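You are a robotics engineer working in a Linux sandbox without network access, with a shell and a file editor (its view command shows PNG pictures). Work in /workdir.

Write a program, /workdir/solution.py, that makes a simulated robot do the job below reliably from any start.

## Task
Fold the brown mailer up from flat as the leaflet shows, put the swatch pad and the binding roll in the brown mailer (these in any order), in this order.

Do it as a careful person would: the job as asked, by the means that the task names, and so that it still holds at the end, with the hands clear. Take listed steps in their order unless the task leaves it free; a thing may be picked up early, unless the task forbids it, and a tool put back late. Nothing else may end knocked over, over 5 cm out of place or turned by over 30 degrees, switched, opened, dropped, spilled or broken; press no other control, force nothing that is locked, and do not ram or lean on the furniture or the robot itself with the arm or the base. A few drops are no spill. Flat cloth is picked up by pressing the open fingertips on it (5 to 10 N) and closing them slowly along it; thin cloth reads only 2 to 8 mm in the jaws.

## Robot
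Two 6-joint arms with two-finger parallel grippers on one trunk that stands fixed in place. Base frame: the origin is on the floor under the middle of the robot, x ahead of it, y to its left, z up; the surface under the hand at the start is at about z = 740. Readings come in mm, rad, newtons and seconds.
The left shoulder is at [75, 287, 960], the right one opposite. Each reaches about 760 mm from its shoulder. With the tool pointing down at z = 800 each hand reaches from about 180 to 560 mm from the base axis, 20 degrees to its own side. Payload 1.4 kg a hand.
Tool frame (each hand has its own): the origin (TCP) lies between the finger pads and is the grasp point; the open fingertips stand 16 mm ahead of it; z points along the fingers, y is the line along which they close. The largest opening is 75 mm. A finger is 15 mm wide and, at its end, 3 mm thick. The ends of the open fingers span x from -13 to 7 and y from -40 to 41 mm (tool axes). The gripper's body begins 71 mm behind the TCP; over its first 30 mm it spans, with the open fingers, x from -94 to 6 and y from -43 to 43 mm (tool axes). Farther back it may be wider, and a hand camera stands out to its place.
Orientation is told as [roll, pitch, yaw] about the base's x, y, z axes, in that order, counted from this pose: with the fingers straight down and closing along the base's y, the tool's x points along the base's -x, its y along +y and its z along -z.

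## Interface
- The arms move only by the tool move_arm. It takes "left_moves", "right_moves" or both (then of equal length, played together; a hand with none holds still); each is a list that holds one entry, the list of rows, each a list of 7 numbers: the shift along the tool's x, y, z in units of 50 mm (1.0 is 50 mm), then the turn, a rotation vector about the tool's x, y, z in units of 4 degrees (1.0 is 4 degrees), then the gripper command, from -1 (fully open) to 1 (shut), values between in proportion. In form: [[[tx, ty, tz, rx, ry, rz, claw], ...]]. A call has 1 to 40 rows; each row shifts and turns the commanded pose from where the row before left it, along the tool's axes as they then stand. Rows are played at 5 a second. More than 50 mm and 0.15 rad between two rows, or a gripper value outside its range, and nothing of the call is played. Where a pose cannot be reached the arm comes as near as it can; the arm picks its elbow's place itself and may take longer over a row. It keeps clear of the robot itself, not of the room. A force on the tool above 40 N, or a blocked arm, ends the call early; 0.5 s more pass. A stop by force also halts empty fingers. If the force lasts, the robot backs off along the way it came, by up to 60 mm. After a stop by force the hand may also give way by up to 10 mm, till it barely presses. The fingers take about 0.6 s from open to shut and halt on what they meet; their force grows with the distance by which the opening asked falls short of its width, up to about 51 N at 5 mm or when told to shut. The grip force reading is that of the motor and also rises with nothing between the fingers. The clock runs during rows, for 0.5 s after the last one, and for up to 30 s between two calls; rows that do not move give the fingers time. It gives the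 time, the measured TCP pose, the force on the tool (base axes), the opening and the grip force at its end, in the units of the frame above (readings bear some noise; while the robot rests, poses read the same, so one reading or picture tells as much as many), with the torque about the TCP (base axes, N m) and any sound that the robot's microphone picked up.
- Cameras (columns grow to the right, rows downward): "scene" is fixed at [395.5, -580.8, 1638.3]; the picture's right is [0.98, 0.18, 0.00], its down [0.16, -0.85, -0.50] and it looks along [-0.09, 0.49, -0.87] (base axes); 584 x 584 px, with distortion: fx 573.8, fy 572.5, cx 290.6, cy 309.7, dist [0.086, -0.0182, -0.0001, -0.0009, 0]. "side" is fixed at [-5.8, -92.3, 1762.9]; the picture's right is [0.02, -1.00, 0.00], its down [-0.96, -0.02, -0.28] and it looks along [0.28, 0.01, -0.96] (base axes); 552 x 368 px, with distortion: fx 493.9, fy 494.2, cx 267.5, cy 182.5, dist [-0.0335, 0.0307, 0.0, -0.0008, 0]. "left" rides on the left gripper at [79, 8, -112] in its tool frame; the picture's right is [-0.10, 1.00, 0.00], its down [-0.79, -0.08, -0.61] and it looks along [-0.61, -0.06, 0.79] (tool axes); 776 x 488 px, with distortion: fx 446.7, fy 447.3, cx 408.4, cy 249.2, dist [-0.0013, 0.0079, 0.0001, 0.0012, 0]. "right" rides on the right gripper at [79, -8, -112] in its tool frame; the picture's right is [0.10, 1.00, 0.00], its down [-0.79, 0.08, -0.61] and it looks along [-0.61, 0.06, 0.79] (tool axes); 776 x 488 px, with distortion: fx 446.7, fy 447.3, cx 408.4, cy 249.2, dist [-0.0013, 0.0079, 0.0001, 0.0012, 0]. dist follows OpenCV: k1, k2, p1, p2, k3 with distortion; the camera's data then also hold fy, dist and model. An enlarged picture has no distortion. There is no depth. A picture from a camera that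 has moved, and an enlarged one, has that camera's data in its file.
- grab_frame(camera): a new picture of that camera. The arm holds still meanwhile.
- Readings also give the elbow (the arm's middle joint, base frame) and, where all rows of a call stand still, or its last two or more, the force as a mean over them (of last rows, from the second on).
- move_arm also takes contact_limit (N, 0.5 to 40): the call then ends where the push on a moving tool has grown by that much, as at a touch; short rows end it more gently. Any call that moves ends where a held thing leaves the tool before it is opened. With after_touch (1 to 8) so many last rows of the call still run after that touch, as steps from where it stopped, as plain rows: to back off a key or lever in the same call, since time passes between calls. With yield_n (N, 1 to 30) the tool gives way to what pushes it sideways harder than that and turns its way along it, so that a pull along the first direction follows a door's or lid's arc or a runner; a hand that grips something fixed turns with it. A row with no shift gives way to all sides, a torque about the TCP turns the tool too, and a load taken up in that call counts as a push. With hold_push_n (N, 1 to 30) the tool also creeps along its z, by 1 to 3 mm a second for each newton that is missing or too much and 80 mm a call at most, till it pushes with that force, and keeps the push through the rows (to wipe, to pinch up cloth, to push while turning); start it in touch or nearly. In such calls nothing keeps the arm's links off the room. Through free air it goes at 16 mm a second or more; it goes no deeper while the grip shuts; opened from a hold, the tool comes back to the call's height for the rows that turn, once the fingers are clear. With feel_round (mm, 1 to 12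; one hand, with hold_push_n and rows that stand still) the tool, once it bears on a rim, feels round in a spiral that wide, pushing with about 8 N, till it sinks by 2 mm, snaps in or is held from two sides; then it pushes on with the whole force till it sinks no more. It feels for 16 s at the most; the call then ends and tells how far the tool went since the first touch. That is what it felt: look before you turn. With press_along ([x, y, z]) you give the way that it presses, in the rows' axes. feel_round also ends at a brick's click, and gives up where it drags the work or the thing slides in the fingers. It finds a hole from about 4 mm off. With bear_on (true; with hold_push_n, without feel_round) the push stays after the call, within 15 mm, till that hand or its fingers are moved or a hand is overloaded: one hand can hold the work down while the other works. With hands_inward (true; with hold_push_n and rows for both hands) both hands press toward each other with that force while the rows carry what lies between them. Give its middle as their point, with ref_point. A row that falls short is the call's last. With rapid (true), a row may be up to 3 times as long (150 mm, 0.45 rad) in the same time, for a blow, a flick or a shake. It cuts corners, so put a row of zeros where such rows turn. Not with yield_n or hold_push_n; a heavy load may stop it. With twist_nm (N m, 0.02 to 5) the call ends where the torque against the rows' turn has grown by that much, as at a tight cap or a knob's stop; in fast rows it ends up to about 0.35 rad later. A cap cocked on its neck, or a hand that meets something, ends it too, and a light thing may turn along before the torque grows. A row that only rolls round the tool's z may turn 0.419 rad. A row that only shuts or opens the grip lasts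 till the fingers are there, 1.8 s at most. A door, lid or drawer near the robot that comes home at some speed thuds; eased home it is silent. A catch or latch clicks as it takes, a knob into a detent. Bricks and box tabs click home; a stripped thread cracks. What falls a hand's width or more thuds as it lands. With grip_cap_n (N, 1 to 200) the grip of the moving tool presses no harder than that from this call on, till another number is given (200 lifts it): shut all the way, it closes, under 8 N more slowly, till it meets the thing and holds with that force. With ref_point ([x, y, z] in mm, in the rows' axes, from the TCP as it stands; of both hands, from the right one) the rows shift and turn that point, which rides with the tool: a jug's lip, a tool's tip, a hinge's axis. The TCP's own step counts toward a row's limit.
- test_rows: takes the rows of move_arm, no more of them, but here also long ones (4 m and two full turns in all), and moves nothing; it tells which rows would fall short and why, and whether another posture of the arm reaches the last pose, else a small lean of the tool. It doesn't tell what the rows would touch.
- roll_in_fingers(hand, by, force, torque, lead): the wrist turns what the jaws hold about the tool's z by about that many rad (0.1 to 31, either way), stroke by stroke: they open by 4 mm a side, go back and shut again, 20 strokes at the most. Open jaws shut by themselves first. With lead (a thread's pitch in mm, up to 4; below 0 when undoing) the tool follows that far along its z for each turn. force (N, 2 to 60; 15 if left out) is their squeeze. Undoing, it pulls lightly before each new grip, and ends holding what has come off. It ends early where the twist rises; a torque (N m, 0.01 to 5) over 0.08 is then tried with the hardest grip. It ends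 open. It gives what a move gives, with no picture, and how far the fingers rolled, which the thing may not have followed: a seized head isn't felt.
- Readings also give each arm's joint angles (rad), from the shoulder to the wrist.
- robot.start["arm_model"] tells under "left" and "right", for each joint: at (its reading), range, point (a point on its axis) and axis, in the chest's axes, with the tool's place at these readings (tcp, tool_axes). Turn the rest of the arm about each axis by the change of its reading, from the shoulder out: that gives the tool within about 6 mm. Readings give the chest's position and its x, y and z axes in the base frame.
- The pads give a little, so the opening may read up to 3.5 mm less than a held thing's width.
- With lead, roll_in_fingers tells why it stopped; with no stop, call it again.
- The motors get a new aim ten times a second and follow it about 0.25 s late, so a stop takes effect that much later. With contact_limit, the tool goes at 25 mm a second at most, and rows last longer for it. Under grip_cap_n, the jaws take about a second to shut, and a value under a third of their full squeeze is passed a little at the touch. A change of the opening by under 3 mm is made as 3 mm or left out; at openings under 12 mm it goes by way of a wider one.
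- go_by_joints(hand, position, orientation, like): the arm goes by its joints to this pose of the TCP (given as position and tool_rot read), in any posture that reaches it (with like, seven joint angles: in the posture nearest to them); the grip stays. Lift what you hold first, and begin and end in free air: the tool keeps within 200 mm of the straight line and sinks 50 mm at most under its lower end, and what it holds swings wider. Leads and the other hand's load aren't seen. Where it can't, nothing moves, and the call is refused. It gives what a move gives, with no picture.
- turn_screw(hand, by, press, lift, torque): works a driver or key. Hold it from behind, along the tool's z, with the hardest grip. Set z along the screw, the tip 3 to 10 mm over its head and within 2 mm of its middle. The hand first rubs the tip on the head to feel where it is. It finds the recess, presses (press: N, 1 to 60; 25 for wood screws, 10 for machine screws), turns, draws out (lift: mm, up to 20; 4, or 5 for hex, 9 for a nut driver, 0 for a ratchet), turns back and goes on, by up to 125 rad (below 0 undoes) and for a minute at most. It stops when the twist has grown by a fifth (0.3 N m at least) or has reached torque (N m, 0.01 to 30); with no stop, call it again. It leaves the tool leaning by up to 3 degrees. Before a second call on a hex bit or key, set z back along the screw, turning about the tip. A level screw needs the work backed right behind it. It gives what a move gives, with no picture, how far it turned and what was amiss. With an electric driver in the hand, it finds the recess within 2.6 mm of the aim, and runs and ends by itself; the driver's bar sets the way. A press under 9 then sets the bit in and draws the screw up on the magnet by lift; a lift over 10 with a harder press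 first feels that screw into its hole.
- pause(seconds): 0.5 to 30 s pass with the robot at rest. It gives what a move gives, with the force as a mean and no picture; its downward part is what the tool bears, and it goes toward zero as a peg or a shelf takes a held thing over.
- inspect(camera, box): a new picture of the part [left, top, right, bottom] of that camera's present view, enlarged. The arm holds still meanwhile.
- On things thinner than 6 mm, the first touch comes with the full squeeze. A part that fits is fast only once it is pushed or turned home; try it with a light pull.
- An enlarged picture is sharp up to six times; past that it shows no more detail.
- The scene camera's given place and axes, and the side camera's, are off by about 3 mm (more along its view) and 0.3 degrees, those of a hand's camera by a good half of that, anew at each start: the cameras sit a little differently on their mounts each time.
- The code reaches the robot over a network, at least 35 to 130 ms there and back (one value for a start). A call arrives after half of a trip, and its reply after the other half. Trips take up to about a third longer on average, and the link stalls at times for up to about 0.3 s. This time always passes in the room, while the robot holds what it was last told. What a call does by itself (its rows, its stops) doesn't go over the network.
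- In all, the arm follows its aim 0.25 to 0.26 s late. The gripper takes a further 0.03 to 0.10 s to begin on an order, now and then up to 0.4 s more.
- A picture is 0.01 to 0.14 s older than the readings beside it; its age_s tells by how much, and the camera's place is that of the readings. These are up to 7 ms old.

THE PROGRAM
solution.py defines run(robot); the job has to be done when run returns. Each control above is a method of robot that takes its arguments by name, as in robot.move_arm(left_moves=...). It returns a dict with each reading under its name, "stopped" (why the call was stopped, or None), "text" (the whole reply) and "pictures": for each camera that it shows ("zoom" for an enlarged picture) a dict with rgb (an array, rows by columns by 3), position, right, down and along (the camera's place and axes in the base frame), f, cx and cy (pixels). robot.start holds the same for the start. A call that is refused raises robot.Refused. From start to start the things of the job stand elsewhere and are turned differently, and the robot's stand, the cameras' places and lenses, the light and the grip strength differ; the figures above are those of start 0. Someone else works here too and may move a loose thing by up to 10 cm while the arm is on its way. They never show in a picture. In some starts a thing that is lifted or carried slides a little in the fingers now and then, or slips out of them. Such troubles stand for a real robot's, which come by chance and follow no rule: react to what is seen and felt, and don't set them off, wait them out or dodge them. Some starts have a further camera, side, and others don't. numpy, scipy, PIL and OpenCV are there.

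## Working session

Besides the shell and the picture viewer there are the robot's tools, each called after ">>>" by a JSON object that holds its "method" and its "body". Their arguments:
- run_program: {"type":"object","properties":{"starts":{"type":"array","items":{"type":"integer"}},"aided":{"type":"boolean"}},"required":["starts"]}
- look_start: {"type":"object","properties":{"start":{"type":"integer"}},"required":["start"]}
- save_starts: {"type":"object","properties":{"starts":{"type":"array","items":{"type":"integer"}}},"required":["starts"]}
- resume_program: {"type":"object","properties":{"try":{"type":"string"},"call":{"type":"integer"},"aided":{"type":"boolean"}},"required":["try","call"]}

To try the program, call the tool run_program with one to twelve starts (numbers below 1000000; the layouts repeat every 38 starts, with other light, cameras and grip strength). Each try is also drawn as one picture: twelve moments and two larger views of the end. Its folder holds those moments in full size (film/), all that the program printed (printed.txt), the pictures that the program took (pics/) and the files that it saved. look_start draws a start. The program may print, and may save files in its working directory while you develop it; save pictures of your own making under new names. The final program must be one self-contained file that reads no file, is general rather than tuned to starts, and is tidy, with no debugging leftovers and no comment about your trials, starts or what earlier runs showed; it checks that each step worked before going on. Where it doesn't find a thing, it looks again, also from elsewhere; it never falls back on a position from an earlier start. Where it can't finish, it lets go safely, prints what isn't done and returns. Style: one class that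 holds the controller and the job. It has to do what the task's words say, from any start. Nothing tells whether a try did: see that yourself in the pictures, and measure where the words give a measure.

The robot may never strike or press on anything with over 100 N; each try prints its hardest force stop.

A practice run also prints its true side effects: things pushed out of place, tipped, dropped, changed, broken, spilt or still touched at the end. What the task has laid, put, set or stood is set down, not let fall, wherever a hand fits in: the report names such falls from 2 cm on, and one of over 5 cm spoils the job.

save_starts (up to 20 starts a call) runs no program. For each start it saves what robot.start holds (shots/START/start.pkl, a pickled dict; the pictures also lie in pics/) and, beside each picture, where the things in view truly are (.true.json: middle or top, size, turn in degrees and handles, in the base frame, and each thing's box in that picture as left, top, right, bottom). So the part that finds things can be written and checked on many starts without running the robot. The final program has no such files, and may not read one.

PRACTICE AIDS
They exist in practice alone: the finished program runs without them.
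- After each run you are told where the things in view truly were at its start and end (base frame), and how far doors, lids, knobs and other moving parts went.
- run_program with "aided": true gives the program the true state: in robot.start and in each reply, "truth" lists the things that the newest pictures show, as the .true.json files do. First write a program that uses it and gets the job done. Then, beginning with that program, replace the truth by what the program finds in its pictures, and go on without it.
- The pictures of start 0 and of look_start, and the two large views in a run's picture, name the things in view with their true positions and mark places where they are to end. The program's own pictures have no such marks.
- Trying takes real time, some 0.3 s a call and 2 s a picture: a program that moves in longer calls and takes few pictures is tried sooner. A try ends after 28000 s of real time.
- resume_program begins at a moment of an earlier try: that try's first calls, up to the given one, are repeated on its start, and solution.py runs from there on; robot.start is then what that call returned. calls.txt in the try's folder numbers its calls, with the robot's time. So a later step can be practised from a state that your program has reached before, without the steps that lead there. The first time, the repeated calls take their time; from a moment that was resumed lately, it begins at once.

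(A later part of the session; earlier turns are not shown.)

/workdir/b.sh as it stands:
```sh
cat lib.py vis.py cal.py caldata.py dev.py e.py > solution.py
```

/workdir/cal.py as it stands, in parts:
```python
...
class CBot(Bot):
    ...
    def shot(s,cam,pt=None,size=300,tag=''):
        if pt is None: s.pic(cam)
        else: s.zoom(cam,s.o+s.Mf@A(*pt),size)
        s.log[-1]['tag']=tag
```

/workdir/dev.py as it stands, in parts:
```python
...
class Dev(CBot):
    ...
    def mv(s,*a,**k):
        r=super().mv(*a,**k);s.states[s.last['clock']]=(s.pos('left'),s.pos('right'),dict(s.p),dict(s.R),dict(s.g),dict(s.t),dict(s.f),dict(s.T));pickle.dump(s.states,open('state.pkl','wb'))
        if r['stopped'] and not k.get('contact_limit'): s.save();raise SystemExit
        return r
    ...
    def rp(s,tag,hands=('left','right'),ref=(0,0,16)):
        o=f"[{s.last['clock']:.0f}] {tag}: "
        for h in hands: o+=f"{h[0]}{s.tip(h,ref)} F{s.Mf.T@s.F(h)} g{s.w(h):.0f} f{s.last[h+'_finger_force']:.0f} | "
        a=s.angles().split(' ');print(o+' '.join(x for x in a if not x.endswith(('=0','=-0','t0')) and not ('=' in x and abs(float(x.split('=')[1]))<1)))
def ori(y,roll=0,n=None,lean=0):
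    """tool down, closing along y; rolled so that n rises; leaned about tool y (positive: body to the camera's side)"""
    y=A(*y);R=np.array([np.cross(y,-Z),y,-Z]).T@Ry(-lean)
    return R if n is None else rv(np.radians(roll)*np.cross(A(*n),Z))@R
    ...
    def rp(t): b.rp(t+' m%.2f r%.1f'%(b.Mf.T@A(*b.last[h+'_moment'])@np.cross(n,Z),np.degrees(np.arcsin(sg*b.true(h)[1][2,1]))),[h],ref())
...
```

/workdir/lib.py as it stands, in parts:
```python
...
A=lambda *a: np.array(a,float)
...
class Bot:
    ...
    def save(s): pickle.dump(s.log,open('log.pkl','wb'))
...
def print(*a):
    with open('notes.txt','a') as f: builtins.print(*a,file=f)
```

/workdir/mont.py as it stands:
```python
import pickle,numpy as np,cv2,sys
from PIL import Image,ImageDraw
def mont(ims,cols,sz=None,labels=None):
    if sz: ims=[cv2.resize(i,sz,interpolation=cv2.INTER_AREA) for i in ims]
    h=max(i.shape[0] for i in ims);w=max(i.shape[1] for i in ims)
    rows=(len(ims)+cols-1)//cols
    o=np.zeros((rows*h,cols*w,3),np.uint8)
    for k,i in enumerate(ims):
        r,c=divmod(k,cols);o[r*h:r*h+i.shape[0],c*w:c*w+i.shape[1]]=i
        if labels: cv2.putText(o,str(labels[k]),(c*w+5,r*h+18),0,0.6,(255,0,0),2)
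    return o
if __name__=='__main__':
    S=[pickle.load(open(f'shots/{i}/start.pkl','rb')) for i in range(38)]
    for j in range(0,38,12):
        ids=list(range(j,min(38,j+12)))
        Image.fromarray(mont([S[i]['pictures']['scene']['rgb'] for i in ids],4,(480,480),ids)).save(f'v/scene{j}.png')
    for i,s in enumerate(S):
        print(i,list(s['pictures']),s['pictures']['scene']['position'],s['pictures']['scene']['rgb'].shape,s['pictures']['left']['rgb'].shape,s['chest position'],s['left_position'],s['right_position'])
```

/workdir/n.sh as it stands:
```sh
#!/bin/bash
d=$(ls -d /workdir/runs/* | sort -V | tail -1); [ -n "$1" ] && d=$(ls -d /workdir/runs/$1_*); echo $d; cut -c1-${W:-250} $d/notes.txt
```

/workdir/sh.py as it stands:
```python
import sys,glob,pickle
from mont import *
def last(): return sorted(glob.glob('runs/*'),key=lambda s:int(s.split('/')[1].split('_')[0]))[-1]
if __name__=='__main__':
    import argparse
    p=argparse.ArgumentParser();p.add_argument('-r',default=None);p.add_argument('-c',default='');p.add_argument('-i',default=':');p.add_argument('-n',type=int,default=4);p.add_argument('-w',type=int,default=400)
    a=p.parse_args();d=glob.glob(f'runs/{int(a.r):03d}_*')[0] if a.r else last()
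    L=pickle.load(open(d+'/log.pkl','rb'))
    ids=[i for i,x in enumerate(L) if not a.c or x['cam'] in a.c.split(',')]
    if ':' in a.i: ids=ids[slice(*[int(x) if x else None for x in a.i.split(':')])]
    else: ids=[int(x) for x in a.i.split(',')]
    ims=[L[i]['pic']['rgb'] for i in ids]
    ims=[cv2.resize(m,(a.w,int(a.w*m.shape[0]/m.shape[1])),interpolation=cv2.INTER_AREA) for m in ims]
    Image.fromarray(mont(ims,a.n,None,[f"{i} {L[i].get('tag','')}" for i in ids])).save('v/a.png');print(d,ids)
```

View /workdir/v/a.png

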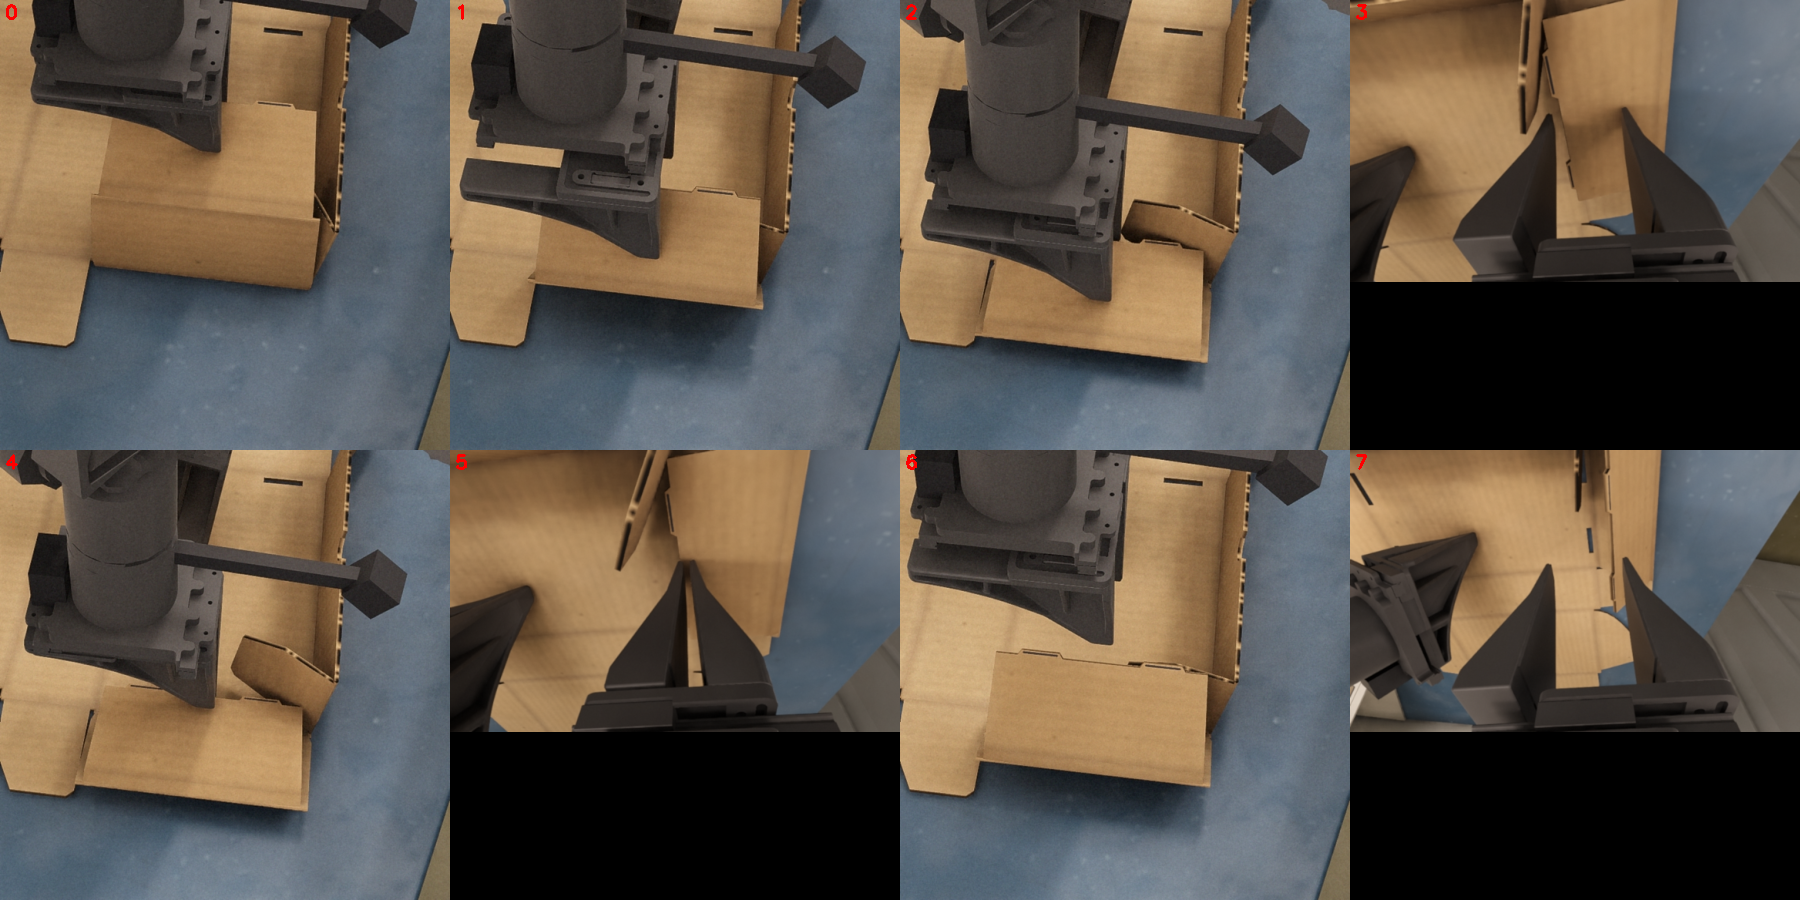

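```bash
cd /workdir; sed -n '60,68p' runs/036_start30/calls.txt; cat > e.py <<'E'
def run(robot):
    b=Dev(robot,30,'036');h='left';n=(0,1,0);O=lambda x,l=0:ori(n,x,n,l)
    try:
        ro=lambda g:(0,g/2,16);ri=lambda g:(0,-g/2,16)
        for p,a,g in [((100,97),-30,60),((80,92),-30,55),((68,80),-30,50),((62,68),-30,50)]:
            R=O(a);b.mv({h:(A(0,*p)-R@A(*ro(g)),R,g,(0,0,0)),'v':8});b.rp(f'{p}',[h],ro(g))
        b.shot('scene',(-20,100,40),260)
        b.mv({h:((0,62,68),R,0),'v':4});b.rp('shut',[h])
        R=O(0);b.mv({h:((0,62,68),R,0),'v':4});b.rp('upright',[h])
        b.mv({h:(A(0,62,68)-R@A(*ri(66)),R,66,(0,0,0)),'v':4});b.rp('open',[h],ri(66))
        b.shot('scene',(-20,100,40),260)
        for p,g in [((60,54),60),((62,42),54),((68,32),46),((78,24),34)]:
            b.mv({h:(A(0,*p)-R@A(*ri(g)),R,g,(0,0,0)),'v':5});b.rp(f'{p}',[h],ri(g))
        b.shot('scene',(-20,100,40),260);b.shot(h)
        for g in (24,16,10,4):
            r=b.mv({h:((0,100,22),R,g),'n':4},grip_cap_n=30);b.rp(f'g{g}',[h]);print([(k,r[k]) for k in r if 'sound' in k or 'hear' in k or 'mic' in k])
        b.shot('scene',(-20,100,40),260);b.shot(h)
        b.mv([{h:(None,None,40),'n':4},{h:((0,100,110),None,None)}]);b.rp('up',[h]);b.shot('scene',(-20,100,40),260);b.shot(h)
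    except SystemExit: pass
    b.save()
E
sh b.sh
```

```text
60 147.0 s move_arm
61 148.4 s move_arm
62 150.1 s move_arm
63 151.1 s move_arm
64 152.9 s move_arm
65 154.2 s move_arm
66 155.4 s move_arm
67 156.6 s move_arm
68 158.1 s move_arm
```

>>> {"method": "resume_program", "body": {"try": "036_start30", "call": 64, "aided": true}}

```text
start 30: the program ran to its end; ended at 188 s after 24 calls; force stops 0; side effects: mailer is still touched; picture: runs/037_start30/film.png
truly, at the start (base frame, mm): brown mailer middle [376.0, 54.0, 741.0], turned -74.0 degrees; swatch pad middle [343.0, -251.0, 752.0], turned 157.0 degrees; brown mailer inside top [379.0, 55.0, 743.0], turned -74.0 degrees; binding roll middle [516.0, -200.0, 756.0], turned 172.0 degrees; brown mailer front wall middle [287.0, 28.0, 741.0], turned to 0.0 degrees (shut 90.0, open 0.0); brown mailer right front ear middle [323.0, -95.0, 741.0], turned to -0.0 degrees (shut 90.0, open 0.0); brown mailer right inner wall middle [430.0, -135.0, 741.0], turned to 0.0 degrees (shut 90.0, open 0.0); brown mailer right wall top middle [422.0, -104.0, 741.0], turned to 0.0 degrees (shut 90.0, open 0.0); brown mailer left front ear middle [252.0, 152.0, 741.0], turned to -0.0 degrees (shut 90.0, open 0.0); brown mailer right outer wall middle [413.0, -73.0, 741.0], turned to 0.0 degrees (shut 90.0, open 0.0); brown mailer left outer wall middle [339.0, 181.0, 741.0], turned to 0.0 degrees (shut 90.0, open 0.0); brown mailer left wall top middle [330.0, 212.0, 741.0], turned to 0.0 degrees (shut 90.0, open 0.0); brown mailer left inner wall middle [321.0, 243.0, 741.0], turned to 0.0 degrees (shut 90.0, open 0.0); brown mailer back wall middle [465.0, 80.0, 741.0], turned to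 -0.0 degrees (shut 90.0, open 0.0); tray middle [389.0, -435.0, 767.0], turned -90.0 degrees; brown mailer right back ear middle [500.0, -44.0, 741.0], turned to 0.0 degrees (shut 90.0, open 0.0)
truly, at the end (base frame, mm): brown mailer middle [376.0, 56.0, 741.0], turned -75.0 degrees; swatch pad middle [343.0, -251.0, 752.0], turned 157.0 degrees; brown mailer inside top [380.0, 57.0, 743.0], turned -75.0 degrees; binding roll middle [516.0, -200.0, 756.0], turned 172.0 degrees; brown mailer left inner wall middle [346.0, 165.0, 806.0], turned to 63.4 degrees (shut 90.0, open 0.0); brown mailer back wall middle [466.0, 80.0, 741.0], turned to 0.0 degrees (shut 90.0, open 0.0); brown mailer left wall top middle [339.0, 189.0, 791.0], turned to 39.3 degrees (shut 90.0, open 0.0); brown mailer front wall middle [310.0, 37.0, 770.0], turned to 80.8 degrees (shut 90.0, open 0.0); brown mailer left front ear middle [310.0, 142.0, 773.0], turned to 87.7 degrees (shut 90.0, open 0.0); brown mailer left outer wall middle [344.0, 172.0, 764.0], turned to 51.9 degrees (shut 90.0, open 0.0); brown mailer right outer wall middle [411.0, -72.0, 742.0], turned to 0.1 degrees (shut 90.0, open 0.0); brown mailer right back ear middle [499.0, -44.0, 742.0], turned to 0.0 degrees (shut 90.0, open 0.0); brown mailer right front ear middle [331.0, -87.0, 767.0], turned to -26.1 degrees (shut 90.0, open 0.0); brown mailer right wall top middle [420.0, -103.0, 742.0], turned to -0.0 degrees (shut 90.0, open 0.0); brown mailer left back ear middle [430.0, 204.0, 742.0], turned to 0.0 degrees (shut 90.0, open 0.0); brown mailer lid middle [554.0, 105.0, 742.0], turned to -0.0 degrees (shut 90.0, open 0.0)
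truly, parts that move: brown mailer front wall turns from 90 (shut) to 0 (open) degrees: 0 at the start, 0 to 83.5 on the way, 80.8 at the end; brown mailer right front ear turns from 90 (shut) to 0 (open) degrees: -0 at the start, -26.2 to -0 on the way, -26.1 at the end; brown mailer right inner wall turns from 90 (shut) to 0 (open) degrees: 0 at the start, 0 to 0 on the way, -0 at the end; brown mailer right wall top turns from 90 (shut) to 0 (open) degrees: 0 at the start, 0 to 0 on the way, -0 at the end; brown mailer left front ear turns from 90 (shut) to 0 (open) degrees: -0 at the start, -0 to 127 on the way, 87.7 at the end; brown mailer right outer wall turns from 90 (shut) to 0 (open) degrees: 0 at the start, 0 to 0.1 on the way, 0.1 at the end; brown mailer left outer wall turns from 90 (shut) to 0 (open) degrees: 0 at the start, 0 to 95.6 on the way, 51.9 at the end; brown mailer left wall top turns from 90 (shut) to 0 (open) degrees: 0 at the start, 0 to 72.9 on the way, 39.3 at the end
```

```bash
cd /workdir; W=300 ./n.sh; python3 sh.py -n 4 -w 450
```

```text
/workdir/runs/037_start30
resumed /workdir/runs/036_start30/state.pkl 152.9
[154] (100, 97): l[ -0.7 104.   93.6] F[-0.7  2.  -1.5] g61 f0 | M[376, 55, 741] y-75 LI=9.4 LT=9.5 F=79 LO=83.6 Lfe=98 Rfe=-26.2
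[156] (80, 92): l[-0.4 83.8 91.1] F[-2.7  2.3  0.9] g55 f1 | M[376, 55, 741] y-75 LI=13.2 LT=14.2 F=79 LO=93.2 Lfe=106.8 Rfe=-26.2
[157] (68, 80): l[-0.2 69.4 81. ] F[0.2 1.6 2.1] g49 f0 | M[376, 55, 741] y-75 LI=20.1 LT=31.7 F=78.9 LO=95.1 Lfe=125.5 Rfe=-26.2
[158] (62, 68): l[-0.2 62.2 69. ] F[-1.4  1.5  3.5] g49 f0 | M[376, 55, 741] y-75 LI=20.1 LT=53.4 LO=95.6 Lfe=127 F=78.8 Rfe=-26.2
[160] shut: l[ 1.5 56.3 71.3] F[ 3.3 -1.2  2.8] g20 f0 | M[376, 55, 741] y-75 LI=17.4 LT=69.7 LO=88.3 Lfe=98 F=78.9 Rfe=-26.2
[162] upright: l[ 0.2 60.  68.2] F[ 3.  -1.9  1.6] g0 f12 | M[376, 55, 741] y-75 LI=16.1 LT=63.7 LO=91.8 Lfe=99.8 F=79.1 Rfe=-26.1
[165] open: l[ 0.7 59.  68. ] F[ 2.7 -2.4  0.6] g66 f0 | M[376, 55, 741] y-75 LI=16.6 LT=70 LO=86.3 Lfe=98 F=79.7 Rfe=-26.1
[166] (60, 54): l[ 0.5 55.3 57. ] F[-1.1 -0.3  4.1] g60 f1 | M[376, 55, 741] y-75 LT=72.9 LI=22.2 LO=89.8 Lfe=108 F=81.5 Rfe=-26.1
[167] (62, 42): l[ 0.3 54.9 47.8] F[1.  0.6 7.9] g54 f0 | M[376, 55, 741] y-75 LT=56.3 LI=49.2 LO=92.6 Lfe=110.7 F=82.7 Rfe=-26.1
[169] (68, 32): l[-0.3 59.4 38.9] F[ 0.7  0.5 11. ] g46 f0 | M[376, 55, 741] y-75 LI=86.7 LT=33.3 LO=92 Lfe=103.3 F=82.2 Rfe=-26.1
[170] (78, 24): l[ 0.4 74.  24.9] F[ 2.5 -1.6  0.4] g34 f1 | M[376, 55, 741] y-75 LI=80.6 LO=87.8 LT=67 Lfe=89.2 F=82.8 Rfe=-26.1
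[171] g24: l[ 0.2 96.4 22.4] F[ 0.5 -1.5  2.3] g22 f1 | M[376, 55, 741] y-75 LI=91 LO=88.7 LT=70.4 Lfe=89.3 F=82.7 Rfe=-26.1
[]
[178] g16: l[-0.2 98.7 21.3] F[-0.7 -0.4 -0.1] g15 f2 | M[376, 55, 741] y-75 LI=100.7 LO=89.3 LT=71.1 Lfe=89.5 F=83 Rfe=-26.1
[]
[184] g10: l[ -0.6 100.3  21.5] F[ 2.2 -1.   2.2] g10 f2 | M[376, 56, 741] y-75 LI=110 LO=90 LT=69.2 Lfe=90 F=83.3 Rfe=-26.1
[]
[186] g4: l[ -0.6 100.6  21.6] F[0.6 0.3 0.3] g9 f29 | M[376, 56, 741] y-75 LI=110.5 LO=90 LT=69.6 Lfe=89.6 F=83.5 Rfe=-26.1
[]
[188] up: l[ -0.9  99.  108.3] F[ 0.5 -0.4 -0.7] g40 f0 | M[376, 56, 741] y-75 LI=63.4 LT=39.3 F=80.8 Lfe=87.7 LO=51.9 Rfe=-26.1
runs/037_start30 [0, 1, 2, 3, 4, 5, 6, 7]
```

View /workdir/v/a.png

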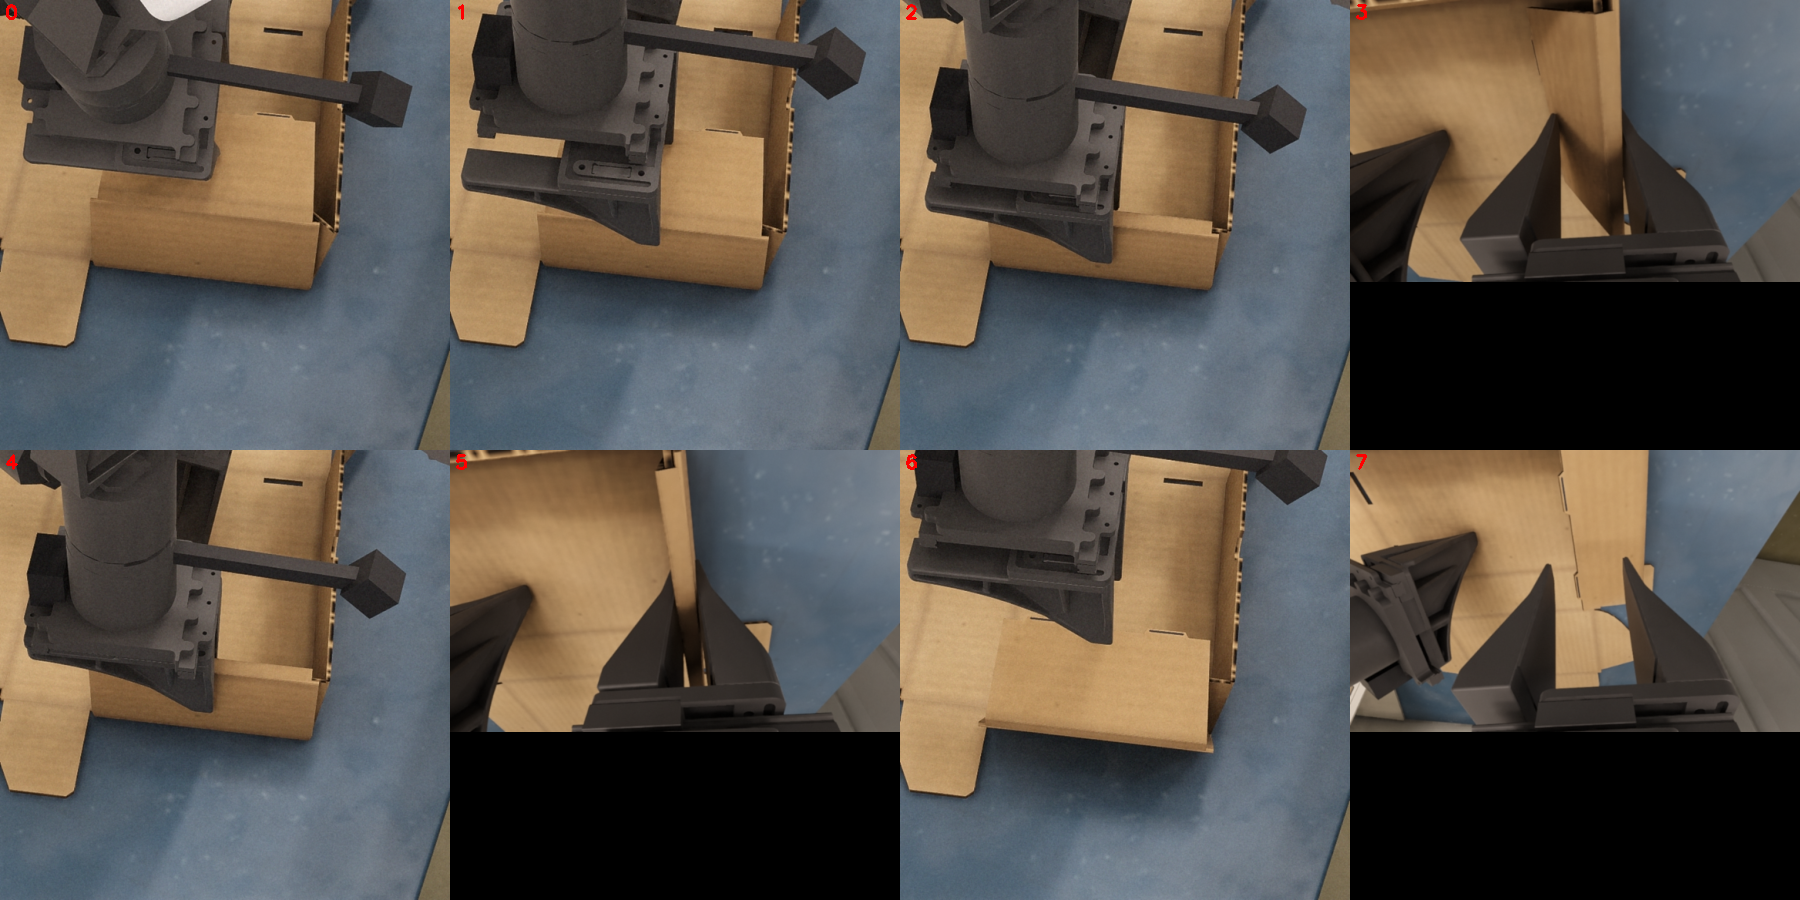

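```bash
cd /workdir; sed -n '72,90p' runs/037_start30/calls.txt | tr '\n' ';'; cat > e.py <<'E'
def snd(r): 
    t=[l for l in r['text'].split('\n') if not l.startswith(('left','right','chest','clock'))]
    if t: print('   ',t)
def run(robot):
    b=Dev(robot,30,'037');h='left';n=(0,1,0);O=lambda x,l=0:ori(n,x,n,l)
    try:
        R=O(0)
        r=b.mv({h:((0,100,22),R,4),'n':4},grip_cap_n=15);b.rp('cap',[h]);snd(r)
        for f in (5,10,15,20,25):
            r=b.mv({h:((0,100,21),R,4,(0,0,16),(0,0,-f)),'n':3});b.rp(f'push{f}',[h]);snd(r)
        b.shot('scene',(-20,100,40),260);b.shot(h)
        r=b.mv([{h:(None,None,4),'n':2},{h:(None,None,40),'n':4},{h:((0,100,110),None,None)}]);b.rp('up',[h]);snd(r);b.shot('scene',(-20,100,40),260);b.shot(h)
    except SystemExit: pass
    b.save()
E
sh b.sh
```

```text
72 164.8 s move_arm;73 164.9 s inspect;74 166.1 s move_arm;75 167.3 s move_arm;76 168.6 s move_arm;77 169.6 s move_arm;78 169.7 s inspect;79 169.8 s grab_frame;80 171.2 s move_arm;81 177.7 s move_arm;82 184.1 s move_arm;83 185.6 s move_arm;84 185.6 s inspect;85 185.7 s grab_frame;86 188.2 s move_arm;87 188.3 s inspect;88 188.4 s grab_frame;
```

>>> {"method": "resume_program", "body": {"try": "037_start30", "call": 83, "aided": true}}

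```text
start 30: the program ran to its end; ended at 197 s after 11 calls; force stops 0; side effects: mailer is still touched; picture: runs/038_start30/film.png
truly, at the start (base frame, mm): brown mailer middle [376.0, 54.0, 741.0], turned -74.0 degrees; swatch pad middle [343.0, -251.0, 752.0], turned 157.0 degrees; brown mailer inside top [379.0, 55.0, 743.0], turned -74.0 degrees; binding roll middle [516.0, -200.0, 756.0], turned 172.0 degrees; brown mailer front wall middle [287.0, 28.0, 741.0], turned to 0.0 degrees (shut 90.0, open 0.0); brown mailer right front ear middle [323.0, -95.0, 741.0], turned to -0.0 degrees (shut 90.0, open 0.0); brown mailer right inner wall middle [430.0, -135.0, 741.0], turned to 0.0 degrees (shut 90.0, open 0.0); brown mailer right wall top middle [422.0, -104.0, 741.0], turned to 0.0 degrees (shut 90.0, open 0.0); brown mailer left front ear middle [252.0, 152.0, 741.0], turned to -0.0 degrees (shut 90.0, open 0.0); brown mailer right outer wall middle [413.0, -73.0, 741.0], turned to 0.0 degrees (shut 90.0, open 0.0); brown mailer left outer wall middle [339.0, 181.0, 741.0], turned to 0.0 degrees (shut 90.0, open 0.0); brown mailer left wall top middle [330.0, 212.0, 741.0], turned to 0.0 degrees (shut 90.0, open 0.0); brown mailer left inner wall middle [321.0, 243.0, 741.0], turned to 0.0 degrees (shut 90.0, open 0.0); brown mailer back wall middle [465.0, 80.0, 741.0], turned to -0.0 degrees (shut 90.0, open 0.0); tray middle [389.0, -435.0, 767.0], turned -90.0 degrees; brown mailer right back ear middle [500.0, -44.0, 741.0], turned to 0.0 degrees (shut 90.0, open 0.0)
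truly, at the end (base frame, mm): brown mailer middle [376.0, 56.0, 741.0], turned -75.0 degrees; swatch pad middle [343.0, -251.0, 752.0], turned 157.0 degrees; brown mailer inside top [380.0, 57.0, 743.0], turned -75.0 degrees; binding roll middle [516.0, -200.0, 756.0], turned 172.0 degrees; brown mailer left inner wall middle [346.0, 164.0, 805.0], turned to 65.6 degrees (shut 90.0, open 0.0); brown mailer back wall middle [466.0, 80.0, 742.0], turned to 0.0 degrees (shut 90.0, open 0.0); brown mailer left wall top middle [339.0, 190.0, 791.0], turned to 39.3 degrees (shut 90.0, open 0.0); brown mailer front wall middle [310.0, 37.0, 770.0], turned to 80.8 degrees (shut 90.0, open 0.0); brown mailer left front ear middle [310.0, 142.0, 773.0], turned to 87.6 degrees (shut 90.0, open 0.0); brown mailer left outer wall middle [344.0, 173.0, 764.0], turned to 52.0 degrees (shut 90.0, open 0.0); brown mailer right outer wall middle [411.0, -72.0, 742.0], turned to 0.1 degrees (shut 90.0, open 0.0); brown mailer right back ear middle [499.0, -44.0, 742.0], turned to 0.0 degrees (shut 90.0, open 0.0); brown mailer right front ear middle [331.0, -87.0, 767.0], turned to -26.1 degrees (shut 90.0, open 0.0); brown mailer right wall top middle [420.0, -103.0, 742.0], turned to -0.1 degrees (shut 90.0, open 0.0); brown mailer left back ear middle [430.0, 204.0, 742.0], turned to 0.0 degrees (shut 90.0, open 0.0); brown mailer lid middle [554.0, 105.0, 742.0], turned to -0.0 degrees (shut 90.0, open 0.0)
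truly, parts that move: brown mailer front wall turns from 90 (shut) to 0 (open) degrees: 0 at the start, 0 to 83.5 on the way, 80.8 at the end; brown mailer right front ear turns from 90 (shut) to 0 (open) degrees: -0 at the start, -26.2 to -0 on the way, -26.1 at the end; brown mailer right inner wall turns from 90 (shut) to 0 (open) degrees: 0 at the start, 0 to 0 on the way, -0 at the end; brown mailer right wall top turns from 90 (shut) to 0 (open) degrees: 0 at the start, -0.1 to 0 on the way, -0.1 at the end; brown mailer left front ear turns from 90 (shut) to 0 (open) degrees: -0 at the start, -0 to 127 on the way, 87.6 at the end; brown mailer right outer wall turns from 90 (shut) to 0 (open) degrees: 0 at the start, 0 to 0.1 on the way, 0.1 at the end; brown mailer left outer wall turns from 90 (shut) to 0 (open) degrees: 0 at the start, 0 to 95.6 on the way, 52 at the end; brown mailer left wall top turns from 90 (shut) to 0 (open) degrees: 0 at the start, 0 to 72.9 on the way, 39.3 at the end
```

```bash
cd /workdir; W=300 ./n.sh; python3 sh.py -n 4 -w 450
```

```text
/workdir/runs/038_start30
resumed /workdir/runs/037_start30/state.pkl 185.6
[187] cap: l[ -0.4 100.2  21.3] F[-1.7  1.7  1.8] g9 f29 | M[376, 56, 741] y-75 LI=110.5 LO=90 LT=69.6 Lfe=89.6 F=83.5 Rfe=-26.1
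[188] push5: l[  0.  101.   20.8] F[-1.2 -0.8  8.9] g9 f29 | M[376, 56, 741] y-75 LI=110.6 LO=90 LT=69.5 Lfe=89.6 F=83.5 Rfe=-26.1
[190] push10: l[ -0.6 100.3  20.2] F[ 1.2 -0.3 14.7] g9 f29 | M[376, 56, 741] y-75 LI=110.7 LO=90 LT=69.4 Lfe=89.6 F=83.5 Rfe=-26.1
[191] push15: l[ -0.7 100.5  19.7] F[ 0.8 -1.2 21.1] g9 f30 | M[376, 56, 741] y-75 LI=110.7 LO=90 LT=69.4 Lfe=89.6 F=83.5 Rfe=-26.1
[192] push20: l[ -0.9 101.3  18.9] F[ 2.3  0.  25.4] g9 f29 | M[376, 56, 741] y-75 LI=110.5 LO=90 LT=69.6 Lfe=89.6 F=83.5 Rfe=-26.1
[193] push25: l[ -2.6 102.5  17.7] F[ 1.1 -0.2 28.1] g9 f29 | M[376, 56, 741] y-75 LI=109.9 LO=90 LT=70.2 Lfe=89.6 F=83.5 Rfe=-26.1
[196] up: l[ -0.9 100.2 108.7] F[ 0.   0.4 -1. ] g40 f0 | M[376, 56, 741] y-75 LI=65.6 LT=39.3 F=80.8 Lfe=87.6 LO=52 Rfe=-26.1
runs/038_start30 [0, 1, 2, 3]
```

```bash
cd /workdir; cat > e.py <<'E'
def snd(r): 
    t=[l for l in r['text'].split('\n') if not l.startswith(('left','right','chest','clock'))]
    if t: print('   ',t)
def run(robot):
    b=Dev(robot,30,'037');h='left';n=(0,1,0);O=lambda x,l=0:ori(n,x,n,l)
    try:
        R=O(0)
        b.mv({h:((0,100,40),R,22),'v':6});b.rp('up',[h])
        r=b.mv({h:((0,100,40),R,0),'n':2},grip_cap_n=8);b.rp('cap',[h]);snd(r)
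        for z,f in ((36,5),(30,8),(24,10),(18,10),(12,10)):
            r=b.mv({h:((0,100,z),R,0,(0,0,16),(0,0,-f)),'n':3});b.rp(f'push{z}',[h]);snd(r)
        b.shot('scene',(-20,100,40),260);b.shot(h)
        r=b.mv([{h:(None,None,0),'n':2},{h:(None,None,40),'n':2},{h:((0,100,110),None,None)}]);b.rp('up',[h]);snd(r);b.shot('scene',(-20,100,40),260);b.shot(h)
    except SystemExit: pass
    b.save()
E
sh b.sh
```

```text
(no output)
```

>>> {"method": "resume_program", "body": {"try": "037_start30", "call": 80, "aided": true}}

```text
start 30: the program ran to its end; ended at 185 s after 12 calls; force stops 0; side effects: mailer is still touched; picture: runs/039_start30/film.png
truly, at the start (base frame, mm): brown mailer middle [376.0, 54.0, 741.0], turned -74.0 degrees; swatch pad middle [343.0, -251.0, 752.0], turned 157.0 degrees; brown mailer inside top [379.0, 55.0, 743.0], turned -74.0 degrees; binding roll middle [516.0, -200.0, 756.0], turned 172.0 degrees; brown mailer front wall middle [287.0, 28.0, 741.0], turned to 0.0 degrees (shut 90.0, open 0.0); brown mailer right front ear middle [323.0, -95.0, 741.0], turned to -0.0 degrees (shut 90.0, open 0.0); brown mailer right inner wall middle [430.0, -135.0, 741.0], turned to 0.0 degrees (shut 90.0, open 0.0); brown mailer right wall top middle [422.0, -104.0, 741.0], turned to 0.0 degrees (shut 90.0, open 0.0); brown mailer left front ear middle [252.0, 152.0, 741.0], turned to -0.0 degrees (shut 90.0, open 0.0); brown mailer right outer wall middle [413.0, -73.0, 741.0], turned to 0.0 degrees (shut 90.0, open 0.0); brown mailer left outer wall middle [339.0, 181.0, 741.0], turned to 0.0 degrees (shut 90.0, open 0.0); brown mailer left wall top middle [330.0, 212.0, 741.0], turned to 0.0 degrees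 (shut 90.0, open 0.0); brown mailer left inner wall middle [321.0, 243.0, 741.0], turned to 0.0 degrees (shut 90.0, open 0.0); brown mailer back wall middle [465.0, 80.0, 741.0], turned to -0.0 degrees (shut 90.0, open 0.0); tray middle [389.0, -435.0, 767.0], turned -90.0 degrees; brown mailer right back ear middle [500.0, -44.0, 741.0], turned to 0.0 degrees (shut 90.0, open 0.0)
truly, at the end (base frame, mm): brown mailer middle [376.0, 56.0, 741.0], turned -75.0 degrees; swatch pad middle [343.0, -251.0, 752.0], turned 157.0 degrees; brown mailer inside top [380.0, 57.0, 743.0], turned -75.0 degrees; binding roll middle [516.0, -200.0, 756.0], turned 172.0 degrees; brown mailer left inner wall middle [346.0, 165.0, 806.0], turned to 64.3 degrees (shut 90.0, open 0.0); brown mailer back wall middle [466.0, 80.0, 741.0], turned to 0.0 degrees (shut 90.0, open 0.0); brown mailer left wall top middle [339.0, 189.0, 791.0], turned to 38.7 degrees (shut 90.0, open 0.0); brown mailer front wall middle [310.0, 37.0, 770.0], turned to 80.8 degrees (shut 90.0, open 0.0); brown mailer left front ear middle [310.0, 142.0, 773.0], turned to 87.7 degrees (shut 90.0, open 0.0); brown mailer left outer wall middle [344.0, 172.0, 764.0], turned to 51.9 degrees (shut 90.0, open 0.0); brown mailer right outer wall middle [411.0, -72.0, 742.0], turned to 0.1 degrees (shut 90.0, open 0.0); brown mailer right back ear middle [499.0, -44.0, 742.0], turned to 0.0 degrees (shut 90.0, open 0.0); brown mailer right front ear middle [331.0, -87.0, 767.0], turned to -26.1 degrees (shut 90.0, open 0.0); brown mailer right wall top middle [420.0, -103.0, 742.0], turned to -0.0 degrees (shut 90.0, open 0.0); brown mailer left back ear middle [430.0, 204.0, 742.0], turned to 0.0 degrees (shut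 90.0, open 0.0); brown mailer lid middle [554.0, 105.0, 742.0], turned to -0.0 degrees (shut 90.0, open 0.0)
truly, parts that move: brown mailer front wall turns from 90 (shut) to 0 (open) degrees: 0 at the start, 0 to 83.6 on the way, 80.8 at the end; brown mailer right front ear turns from 90 (shut) to 0 (open) degrees: -0 at the start, -26.2 to -0 on the way, -26.1 at the end; brown mailer right inner wall turns from 90 (shut) to 0 (open) degrees: 0 at the start, 0 to 0 on the way, -0 at the end; brown mailer right wall top turns from 90 (shut) to 0 (open) degrees: 0 at the start, 0 to 0 on the way, -0 at the end; brown mailer left front ear turns from 90 (shut) to 0 (open) degrees: -0 at the start, -0 to 127 on the way, 87.7 at the end; brown mailer right outer wall turns from 90 (shut) to 0 (open) degrees: 0 at the start, 0 to 0.1 on the way, 0.1 at the end; brown mailer left outer wall turns from 90 (shut) to 0 (open) degrees: 0 at the start, 0 to 95.6 on the way, 51.9 at the end; brown mailer left wall top turns from 90 (shut) to 0 (open) degrees: 0 at the start, 0 to 72.9 on the way, 38.7 at the end
```

```bash
cd /workdir; W=300 ./n.sh; python3 sh.py -n 4 -w 450
```

```text
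/workdir/runs/039_start30
resumed /workdir/runs/037_start30/state.pkl 171.2
[173] up: l[ 0.2 97.2 38.5] F[-0.4  0.  -2.6] g22 f2 | M[376, 55, 741] y-75 LT=65.2 LI=86.8 LO=88.2 Lfe=89.2 F=82.4 Rfe=-26.1
[175] cap: l[ -0.2 100.   39.2] F[-1.1  0.3  0.1] g12 f4 | M[376, 55, 741] y-75 LT=68.3 LI=103.1 LO=89.7 Lfe=90.2 F=82.7 Rfe=-26.1
[176] push36: l[  0.1 101.1  36.2] F[0.6 0.4 8.6] g10 f6 | M[376, 55, 741] y-75 LT=69.3 LI=109.1 LO=89.9 Lfe=90 F=83.2 Rfe=-26.1
[178] push30: l[  0.2 100.8  27.1] F[ 1.7 -0.7  6.6] g9 f7 | M[376, 55, 741] y-75 LI=110.4 LO=90 LT=69.6 Lfe=89.6 F=83.5 Rfe=-26.1
[179] push24: l[  0.1 101.3  21.3] F[-2.   1.4  8.7] g9 f7 | M[376, 55, 741] y-75 LI=110 LO=90 LT=70.1 Lfe=89.6 F=83.6 Rfe=-26.1
[180] push18: l[  0.4 101.3  15.8] F[-0.  -0.9  8.1] g9 f6 | M[376, 55, 741] y-75 LI=109.6 LO=89.9 LT=70.5 Lfe=89.6 F=83.6 Rfe=-26.1
[182] push12: l[  0.7 101.4   9.6] F[ 0.9 -0.2  9.6] g9 f7 | M[376, 55, 741] y-75 LO=89.9 LI=109.5 LT=70.6 Lfe=89.6 F=83.6 Rfe=-26.1
[185] up: l[ -1.2  99.8 108.7] F[ 1.6 -0.1 -0.1] g40 f0 | M[376, 56, 741] y-75 LI=64.3 LT=38.7 F=80.8 Lfe=87.7 LO=51.9 Rfe=-26.1
runs/039_start30 [0, 1, 2, 3]
```

```bash
cd /workdir; cat >> dev.py <<'E'
def snd(r): 
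    t=[l for l in r['text'].split('\n') if not l.startswith(('left','right','chest','clock'))]
    if t: print('   ',t)
E
cat > e.py <<'E'
def run(robot):
    b=Dev(robot,30,'037');h='left';n=(0,1,0);O=lambda x,l=0:ori(n,x,n,l)
    try:
        R=O(0);k='right'
        b.mv([{k:((20,-15,3),None,0),'n':2},{k:((10,-40,100),None,0)},{k:((-100,-55,100),ori(n,30,n,10),0)},{k:((-90,-55,48),None,0)}],v=25);b.rp('there',[k])
        for u in (-78,-73,-70):
            b.mv({k:((u,-55,48),None,0),'v':4});b.rp(f'u{u}',[k])
        r=b.mv({h:((0,100,30),R,0),'n':2},grip_cap_n=8);b.rp('cap',[h]);snd(r)
        for z,f in ((26,5),(18,10),(12,10)):
            r=b.mv({h:((0,100,z),R,0,(0,0,16),(0,0,-f)),'n':3});b.rp(f'push{z}',[h]);snd(r)
        b.shot('scene',(-20,100,40),260);b.shot(h)
        r=b.mv([{h:(None,None,0),'n':2},{h:(None,None,40),'n':2},{h:((0,100,110),None,None)}]);b.rp('up',[h]);snd(r);b.shot('scene',(-20,100,40),260);b.shot(h)
    except SystemExit: pass
    b.save()
E
sh b.sh
```

```text
(no output)
```

>>> {"method": "resume_program", "body": {"try": "037_start30", "call": 80, "aided": true}}

```text
start 30: the program ran to its end; ended at 191 s after 13 calls; force stops 0; side effects: none; picture: runs/040_start30/film.png
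truly, at the start (base frame, mm): brown mailer middle [376.0, 54.0, 741.0], turned -74.0 degrees; swatch pad middle [343.0, -251.0, 752.0], turned 157.0 degrees; brown mailer inside top [379.0, 55.0, 743.0], turned -74.0 degrees; binding roll middle [516.0, -200.0, 756.0], turned 172.0 degrees; brown mailer front wall middle [287.0, 28.0, 741.0], turned to 0.0 degrees (shut 90.0, open 0.0); brown mailer right front ear middle [323.0, -95.0, 741.0], turned to -0.0 degrees (shut 90.0, open 0.0); brown mailer right inner wall middle [430.0, -135.0, 741.0], turned to 0.0 degrees (shut 90.0, open 0.0); brown mailer right wall top middle [422.0, -104.0, 741.0], turned to 0.0 degrees (shut 90.0, open 0.0); brown mailer left front ear middle [252.0, 152.0, 741.0], turned to -0.0 degrees (shut 90.0, open 0.0); brown mailer right outer wall middle [413.0, -73.0, 741.0], turned to 0.0 degrees (shut 90.0, open 0.0); brown mailer left outer wall middle [339.0, 181.0, 741.0], turned to 0.0 degrees (shut 90.0, open 0.0); brown mailer left wall top middle [330.0, 212.0, 741.0], turned to 0.0 degrees (shut 90.0, open 0.0); brown mailer left inner wall middle [321.0, 243.0, 741.0], turned to 0.0 degrees (shut 90.0, open 0.0); brown mailer back wall middle [465.0, 80.0, 741.0], turned to -0.0 degrees (shut 90.0, open 0.0); tray middle [389.0, -435.0, 767.0], turned -90.0 degrees; brown mailer right back ear middle [500.0, -44.0, 741.0], turned to 0.0 degrees (shut 90.0, open 0.0)
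truly, at the end (base frame, mm): brown mailer middle [390.0, 63.0, 741.0], turned -72.0 degrees; swatch pad middle [343.0, -251.0, 752.0], turned 157.0 degrees; brown mailer inside top [394.0, 64.0, 743.0], turned -72.0 degrees; binding roll middle [516.0, -200.0, 756.0], turned 172.0 degrees; brown mailer left inner wall middle [355.0, 171.0, 806.0], turned to 64.6 degrees (shut 90.0, open 0.0); brown mailer right front ear middle [351.0, -81.0, 767.0], turned to -26.2 degrees (shut 90.0, open 0.0); brown mailer front wall middle [325.0, 42.0, 770.0], turned to 80.8 degrees (shut 90.0, open 0.0); brown mailer left wall top middle [347.0, 196.0, 791.0], turned to 38.5 degrees (shut 90.0, open 0.0); brown mailer left front ear middle [321.0, 146.0, 773.0], turned to 89.4 degrees (shut 90.0, open 0.0); brown mailer left outer wall middle [353.0, 179.0, 764.0], turned to 51.9 degrees (shut 90.0, open 0.0); brown mailer right outer wall middle [430.0, -63.0, 742.0], turned to 0.5 degrees (shut 90.0, open 0.0); brown mailer right wall top middle [440.0, -94.0, 742.0], turned to 1.2 degrees (shut 90.0, open 0.0); brown mailer left back ear middle [438.0, 214.0, 742.0], turned to 0.0 degrees (shut 90.0, open 0.0); brown mailer right inner wall middle [450.0, -124.0, 744.0], turned to 1.1 degrees (shut 90.0, open 0.0); brown mailer back wall middle [479.0, 92.0, 741.0], turned to -0.0 degrees (shut 90.0, open 0.0); brown mailer right back ear middle [516.0, -31.0, 742.0], turned to 1.2 degrees (shut 90.0, open 0.0)
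truly, parts that move: brown mailer front wall turns from 90 (shut) to 0 (open) degrees: 0 at the start, 0 to 91.5 on the way, 80.8 at the end; brown mailer right front ear turns from 90 (shut) to 0 (open) degrees: -0 at the start, -26.2 to -0 on the way, -26.2 at the end; brown mailer right inner wall turns from 90 (shut) to 0 (open) degrees: 0 at the start, 0 to 1.1 on the way, 1.1 at the end; brown mailer right wall top turns from 90 (shut) to 0 (open) degrees: 0 at the start, 0 to 1.2 on the way, 1.2 at the end; brown mailer left front ear turns from 90 (shut) to 0 (open) degrees: -0 at the start, -0 to 89.6 on the way, 89.4 at the end; brown mailer right outer wall turns from 90 (shut) to 0 (open) degrees: 0 at the start, 0 to 1.3 on the way, 0.5 at the end; brown mailer left outer wall turns from 90 (shut) to 0 (open) degrees: 0 at the start, 0 to 90 on the way, 51.9 at the end; brown mailer left wall top turns from 90 (shut) to 0 (open) degrees: 0 at the start, 0 to 70.5 on the way, 38.5 at the end
```

```bash
cd /workdir; W=300 ./n.sh; python3 sh.py -n 4 -w 450
```

```text
/workdir/runs/040_start30
resumed /workdir/runs/037_start30/state.pkl 171.2
[175] there: r[-90.4 -54.6  49.3] F[0.  0.5 1.2] g0 f41 | M[376, 56, 742] y-75 LI=91 LO=88.7 LT=70.4 Lfe=89.3 Rfe=-26.1 F=82.7
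[176] u-78: r[-79.7 -53.9  49. ] F[-2.2 -1.6  3.3] g0 f41 | M[376, 56, 741] y-75 LI=91.1 LO=88.5 LT=70.4 Lfe=89.5 F=88.4 Rfe=-26.1
[177] u-73: r[-76.  -54.4  49.2] F[-2.5 -1.1  1.8] g0 f41 | M[376, 56, 741] y-74 LI=91.1 LO=88.5 LT=70.5 Lfe=89.5 F=91.4 Rfe=-26.1
[178] u-70: r[-75.2 -54.3  49.4] F[-2.9 -0.4  2.5] g0 f41 | M[376, 57, 741] y-74 LI=91.2 LO=88.5 LT=70.5 Lfe=89.5 F=91.4 Rfe=-26.1
[179] cap: l[  1.8 101.   27.8] F[ 2.2 -1.8 -2.1] g11 f2 | M[378, 58, 744] y-75 t1 LI=107.7 LO=89.8 LT=69.5 Lfe=89.6 F=91.5 Rfe=-26.1 RO=1.3
[181] push26: l[  2.1 101.3  23.1] F[-0.3  0.9  0.1] g9 f8 | M[379, 57, 742] y-74 LI=111 LO=90 LT=69 Lfe=89.6 F=91.5 Rfe=-26.1
[182] push18: l[  2.6 101.8  15.6] F[-1.1  0.6  9. ] g9 f8 | M[379, 57, 741] y-74 LI=111.5 LO=90 LT=68.5 Lfe=89.6 F=91.4 Rfe=-26.1
[184] push12: l[  2.4 101.5   9.5] F[ 0.2 -1.2 10.4] g9 f8 | M[380, 57, 741] y-74 LO=90 LI=111.6 LT=68.4 Lfe=89.6 F=91.5 Rfe=-26.1
[191] up: l[  1.2 103.  108. ] F[-0.7 -0.  -1.1] g40 f0 | M[390, 63, 741] y-72 LI=64.6 Rfe=-26.2 F=81.2 LT=38.5 Lfe=89.4 LO=51.9 RT=1.2 RI=1.1 Rbe=1.2
runs/040_start30 [0, 1, 2, 3]
```

```bash
cd /workdir; sed -n '80,90p' runs/039_start30/calls.txt | tr '\n' ';'; cat > e.py <<'E'
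def run(robot):
    b=Dev(robot,30,'039');h='left';n=(0,1,0);O=lambda x,l=0:ori(n,x,n,l)
    try:
        R=O(0);k='right'
        b.mv([{k:((20,-15,3),None,0),'n':2},{k:((0,-10,80),None,0)},{k:((-30,40,75),ori(n,58,n,0),0)},{k:((-35,99,72),None,0)}],v=20);b.rp('there',[k])
        for f in (3,7,12,18,25):
            r=b.mv({k:((-35,99,63),None,0,(0,0,16),(0,0,-f)),'n':3});b.rp(f'f{f}',[k]);snd(r)
        b.shot('scene',(-20,100,40),260);b.shot(k)
        r=b.mv([{k:((-35,99,80),None,0)},{k:((-30,0,100),None,0)}]);b.rp('off',[k]);snd(r)
        r=b.mv([{h:(None,None,0),'n':2},{h:(None,None,40),'n':2},{h:((0,100,110),None,None)}]);b.rp('up',[h]);snd(r);b.shot('scene',(-20,100,40),260);b.shot(h)
    except SystemExit: pass
    b.save()
E
sh b.sh
```

```text
80 171.2 s move_arm;81 173.0 s move_arm;82 174.8 s move_arm;83 176.1 s move_arm;84 177.9 s move_arm;85 179.2 s move_arm;86 180.4 s move_arm;87 181.7 s move_arm;88 181.7 s inspect;89 181.9 s grab_frame;90 184.8 s move_arm;
```

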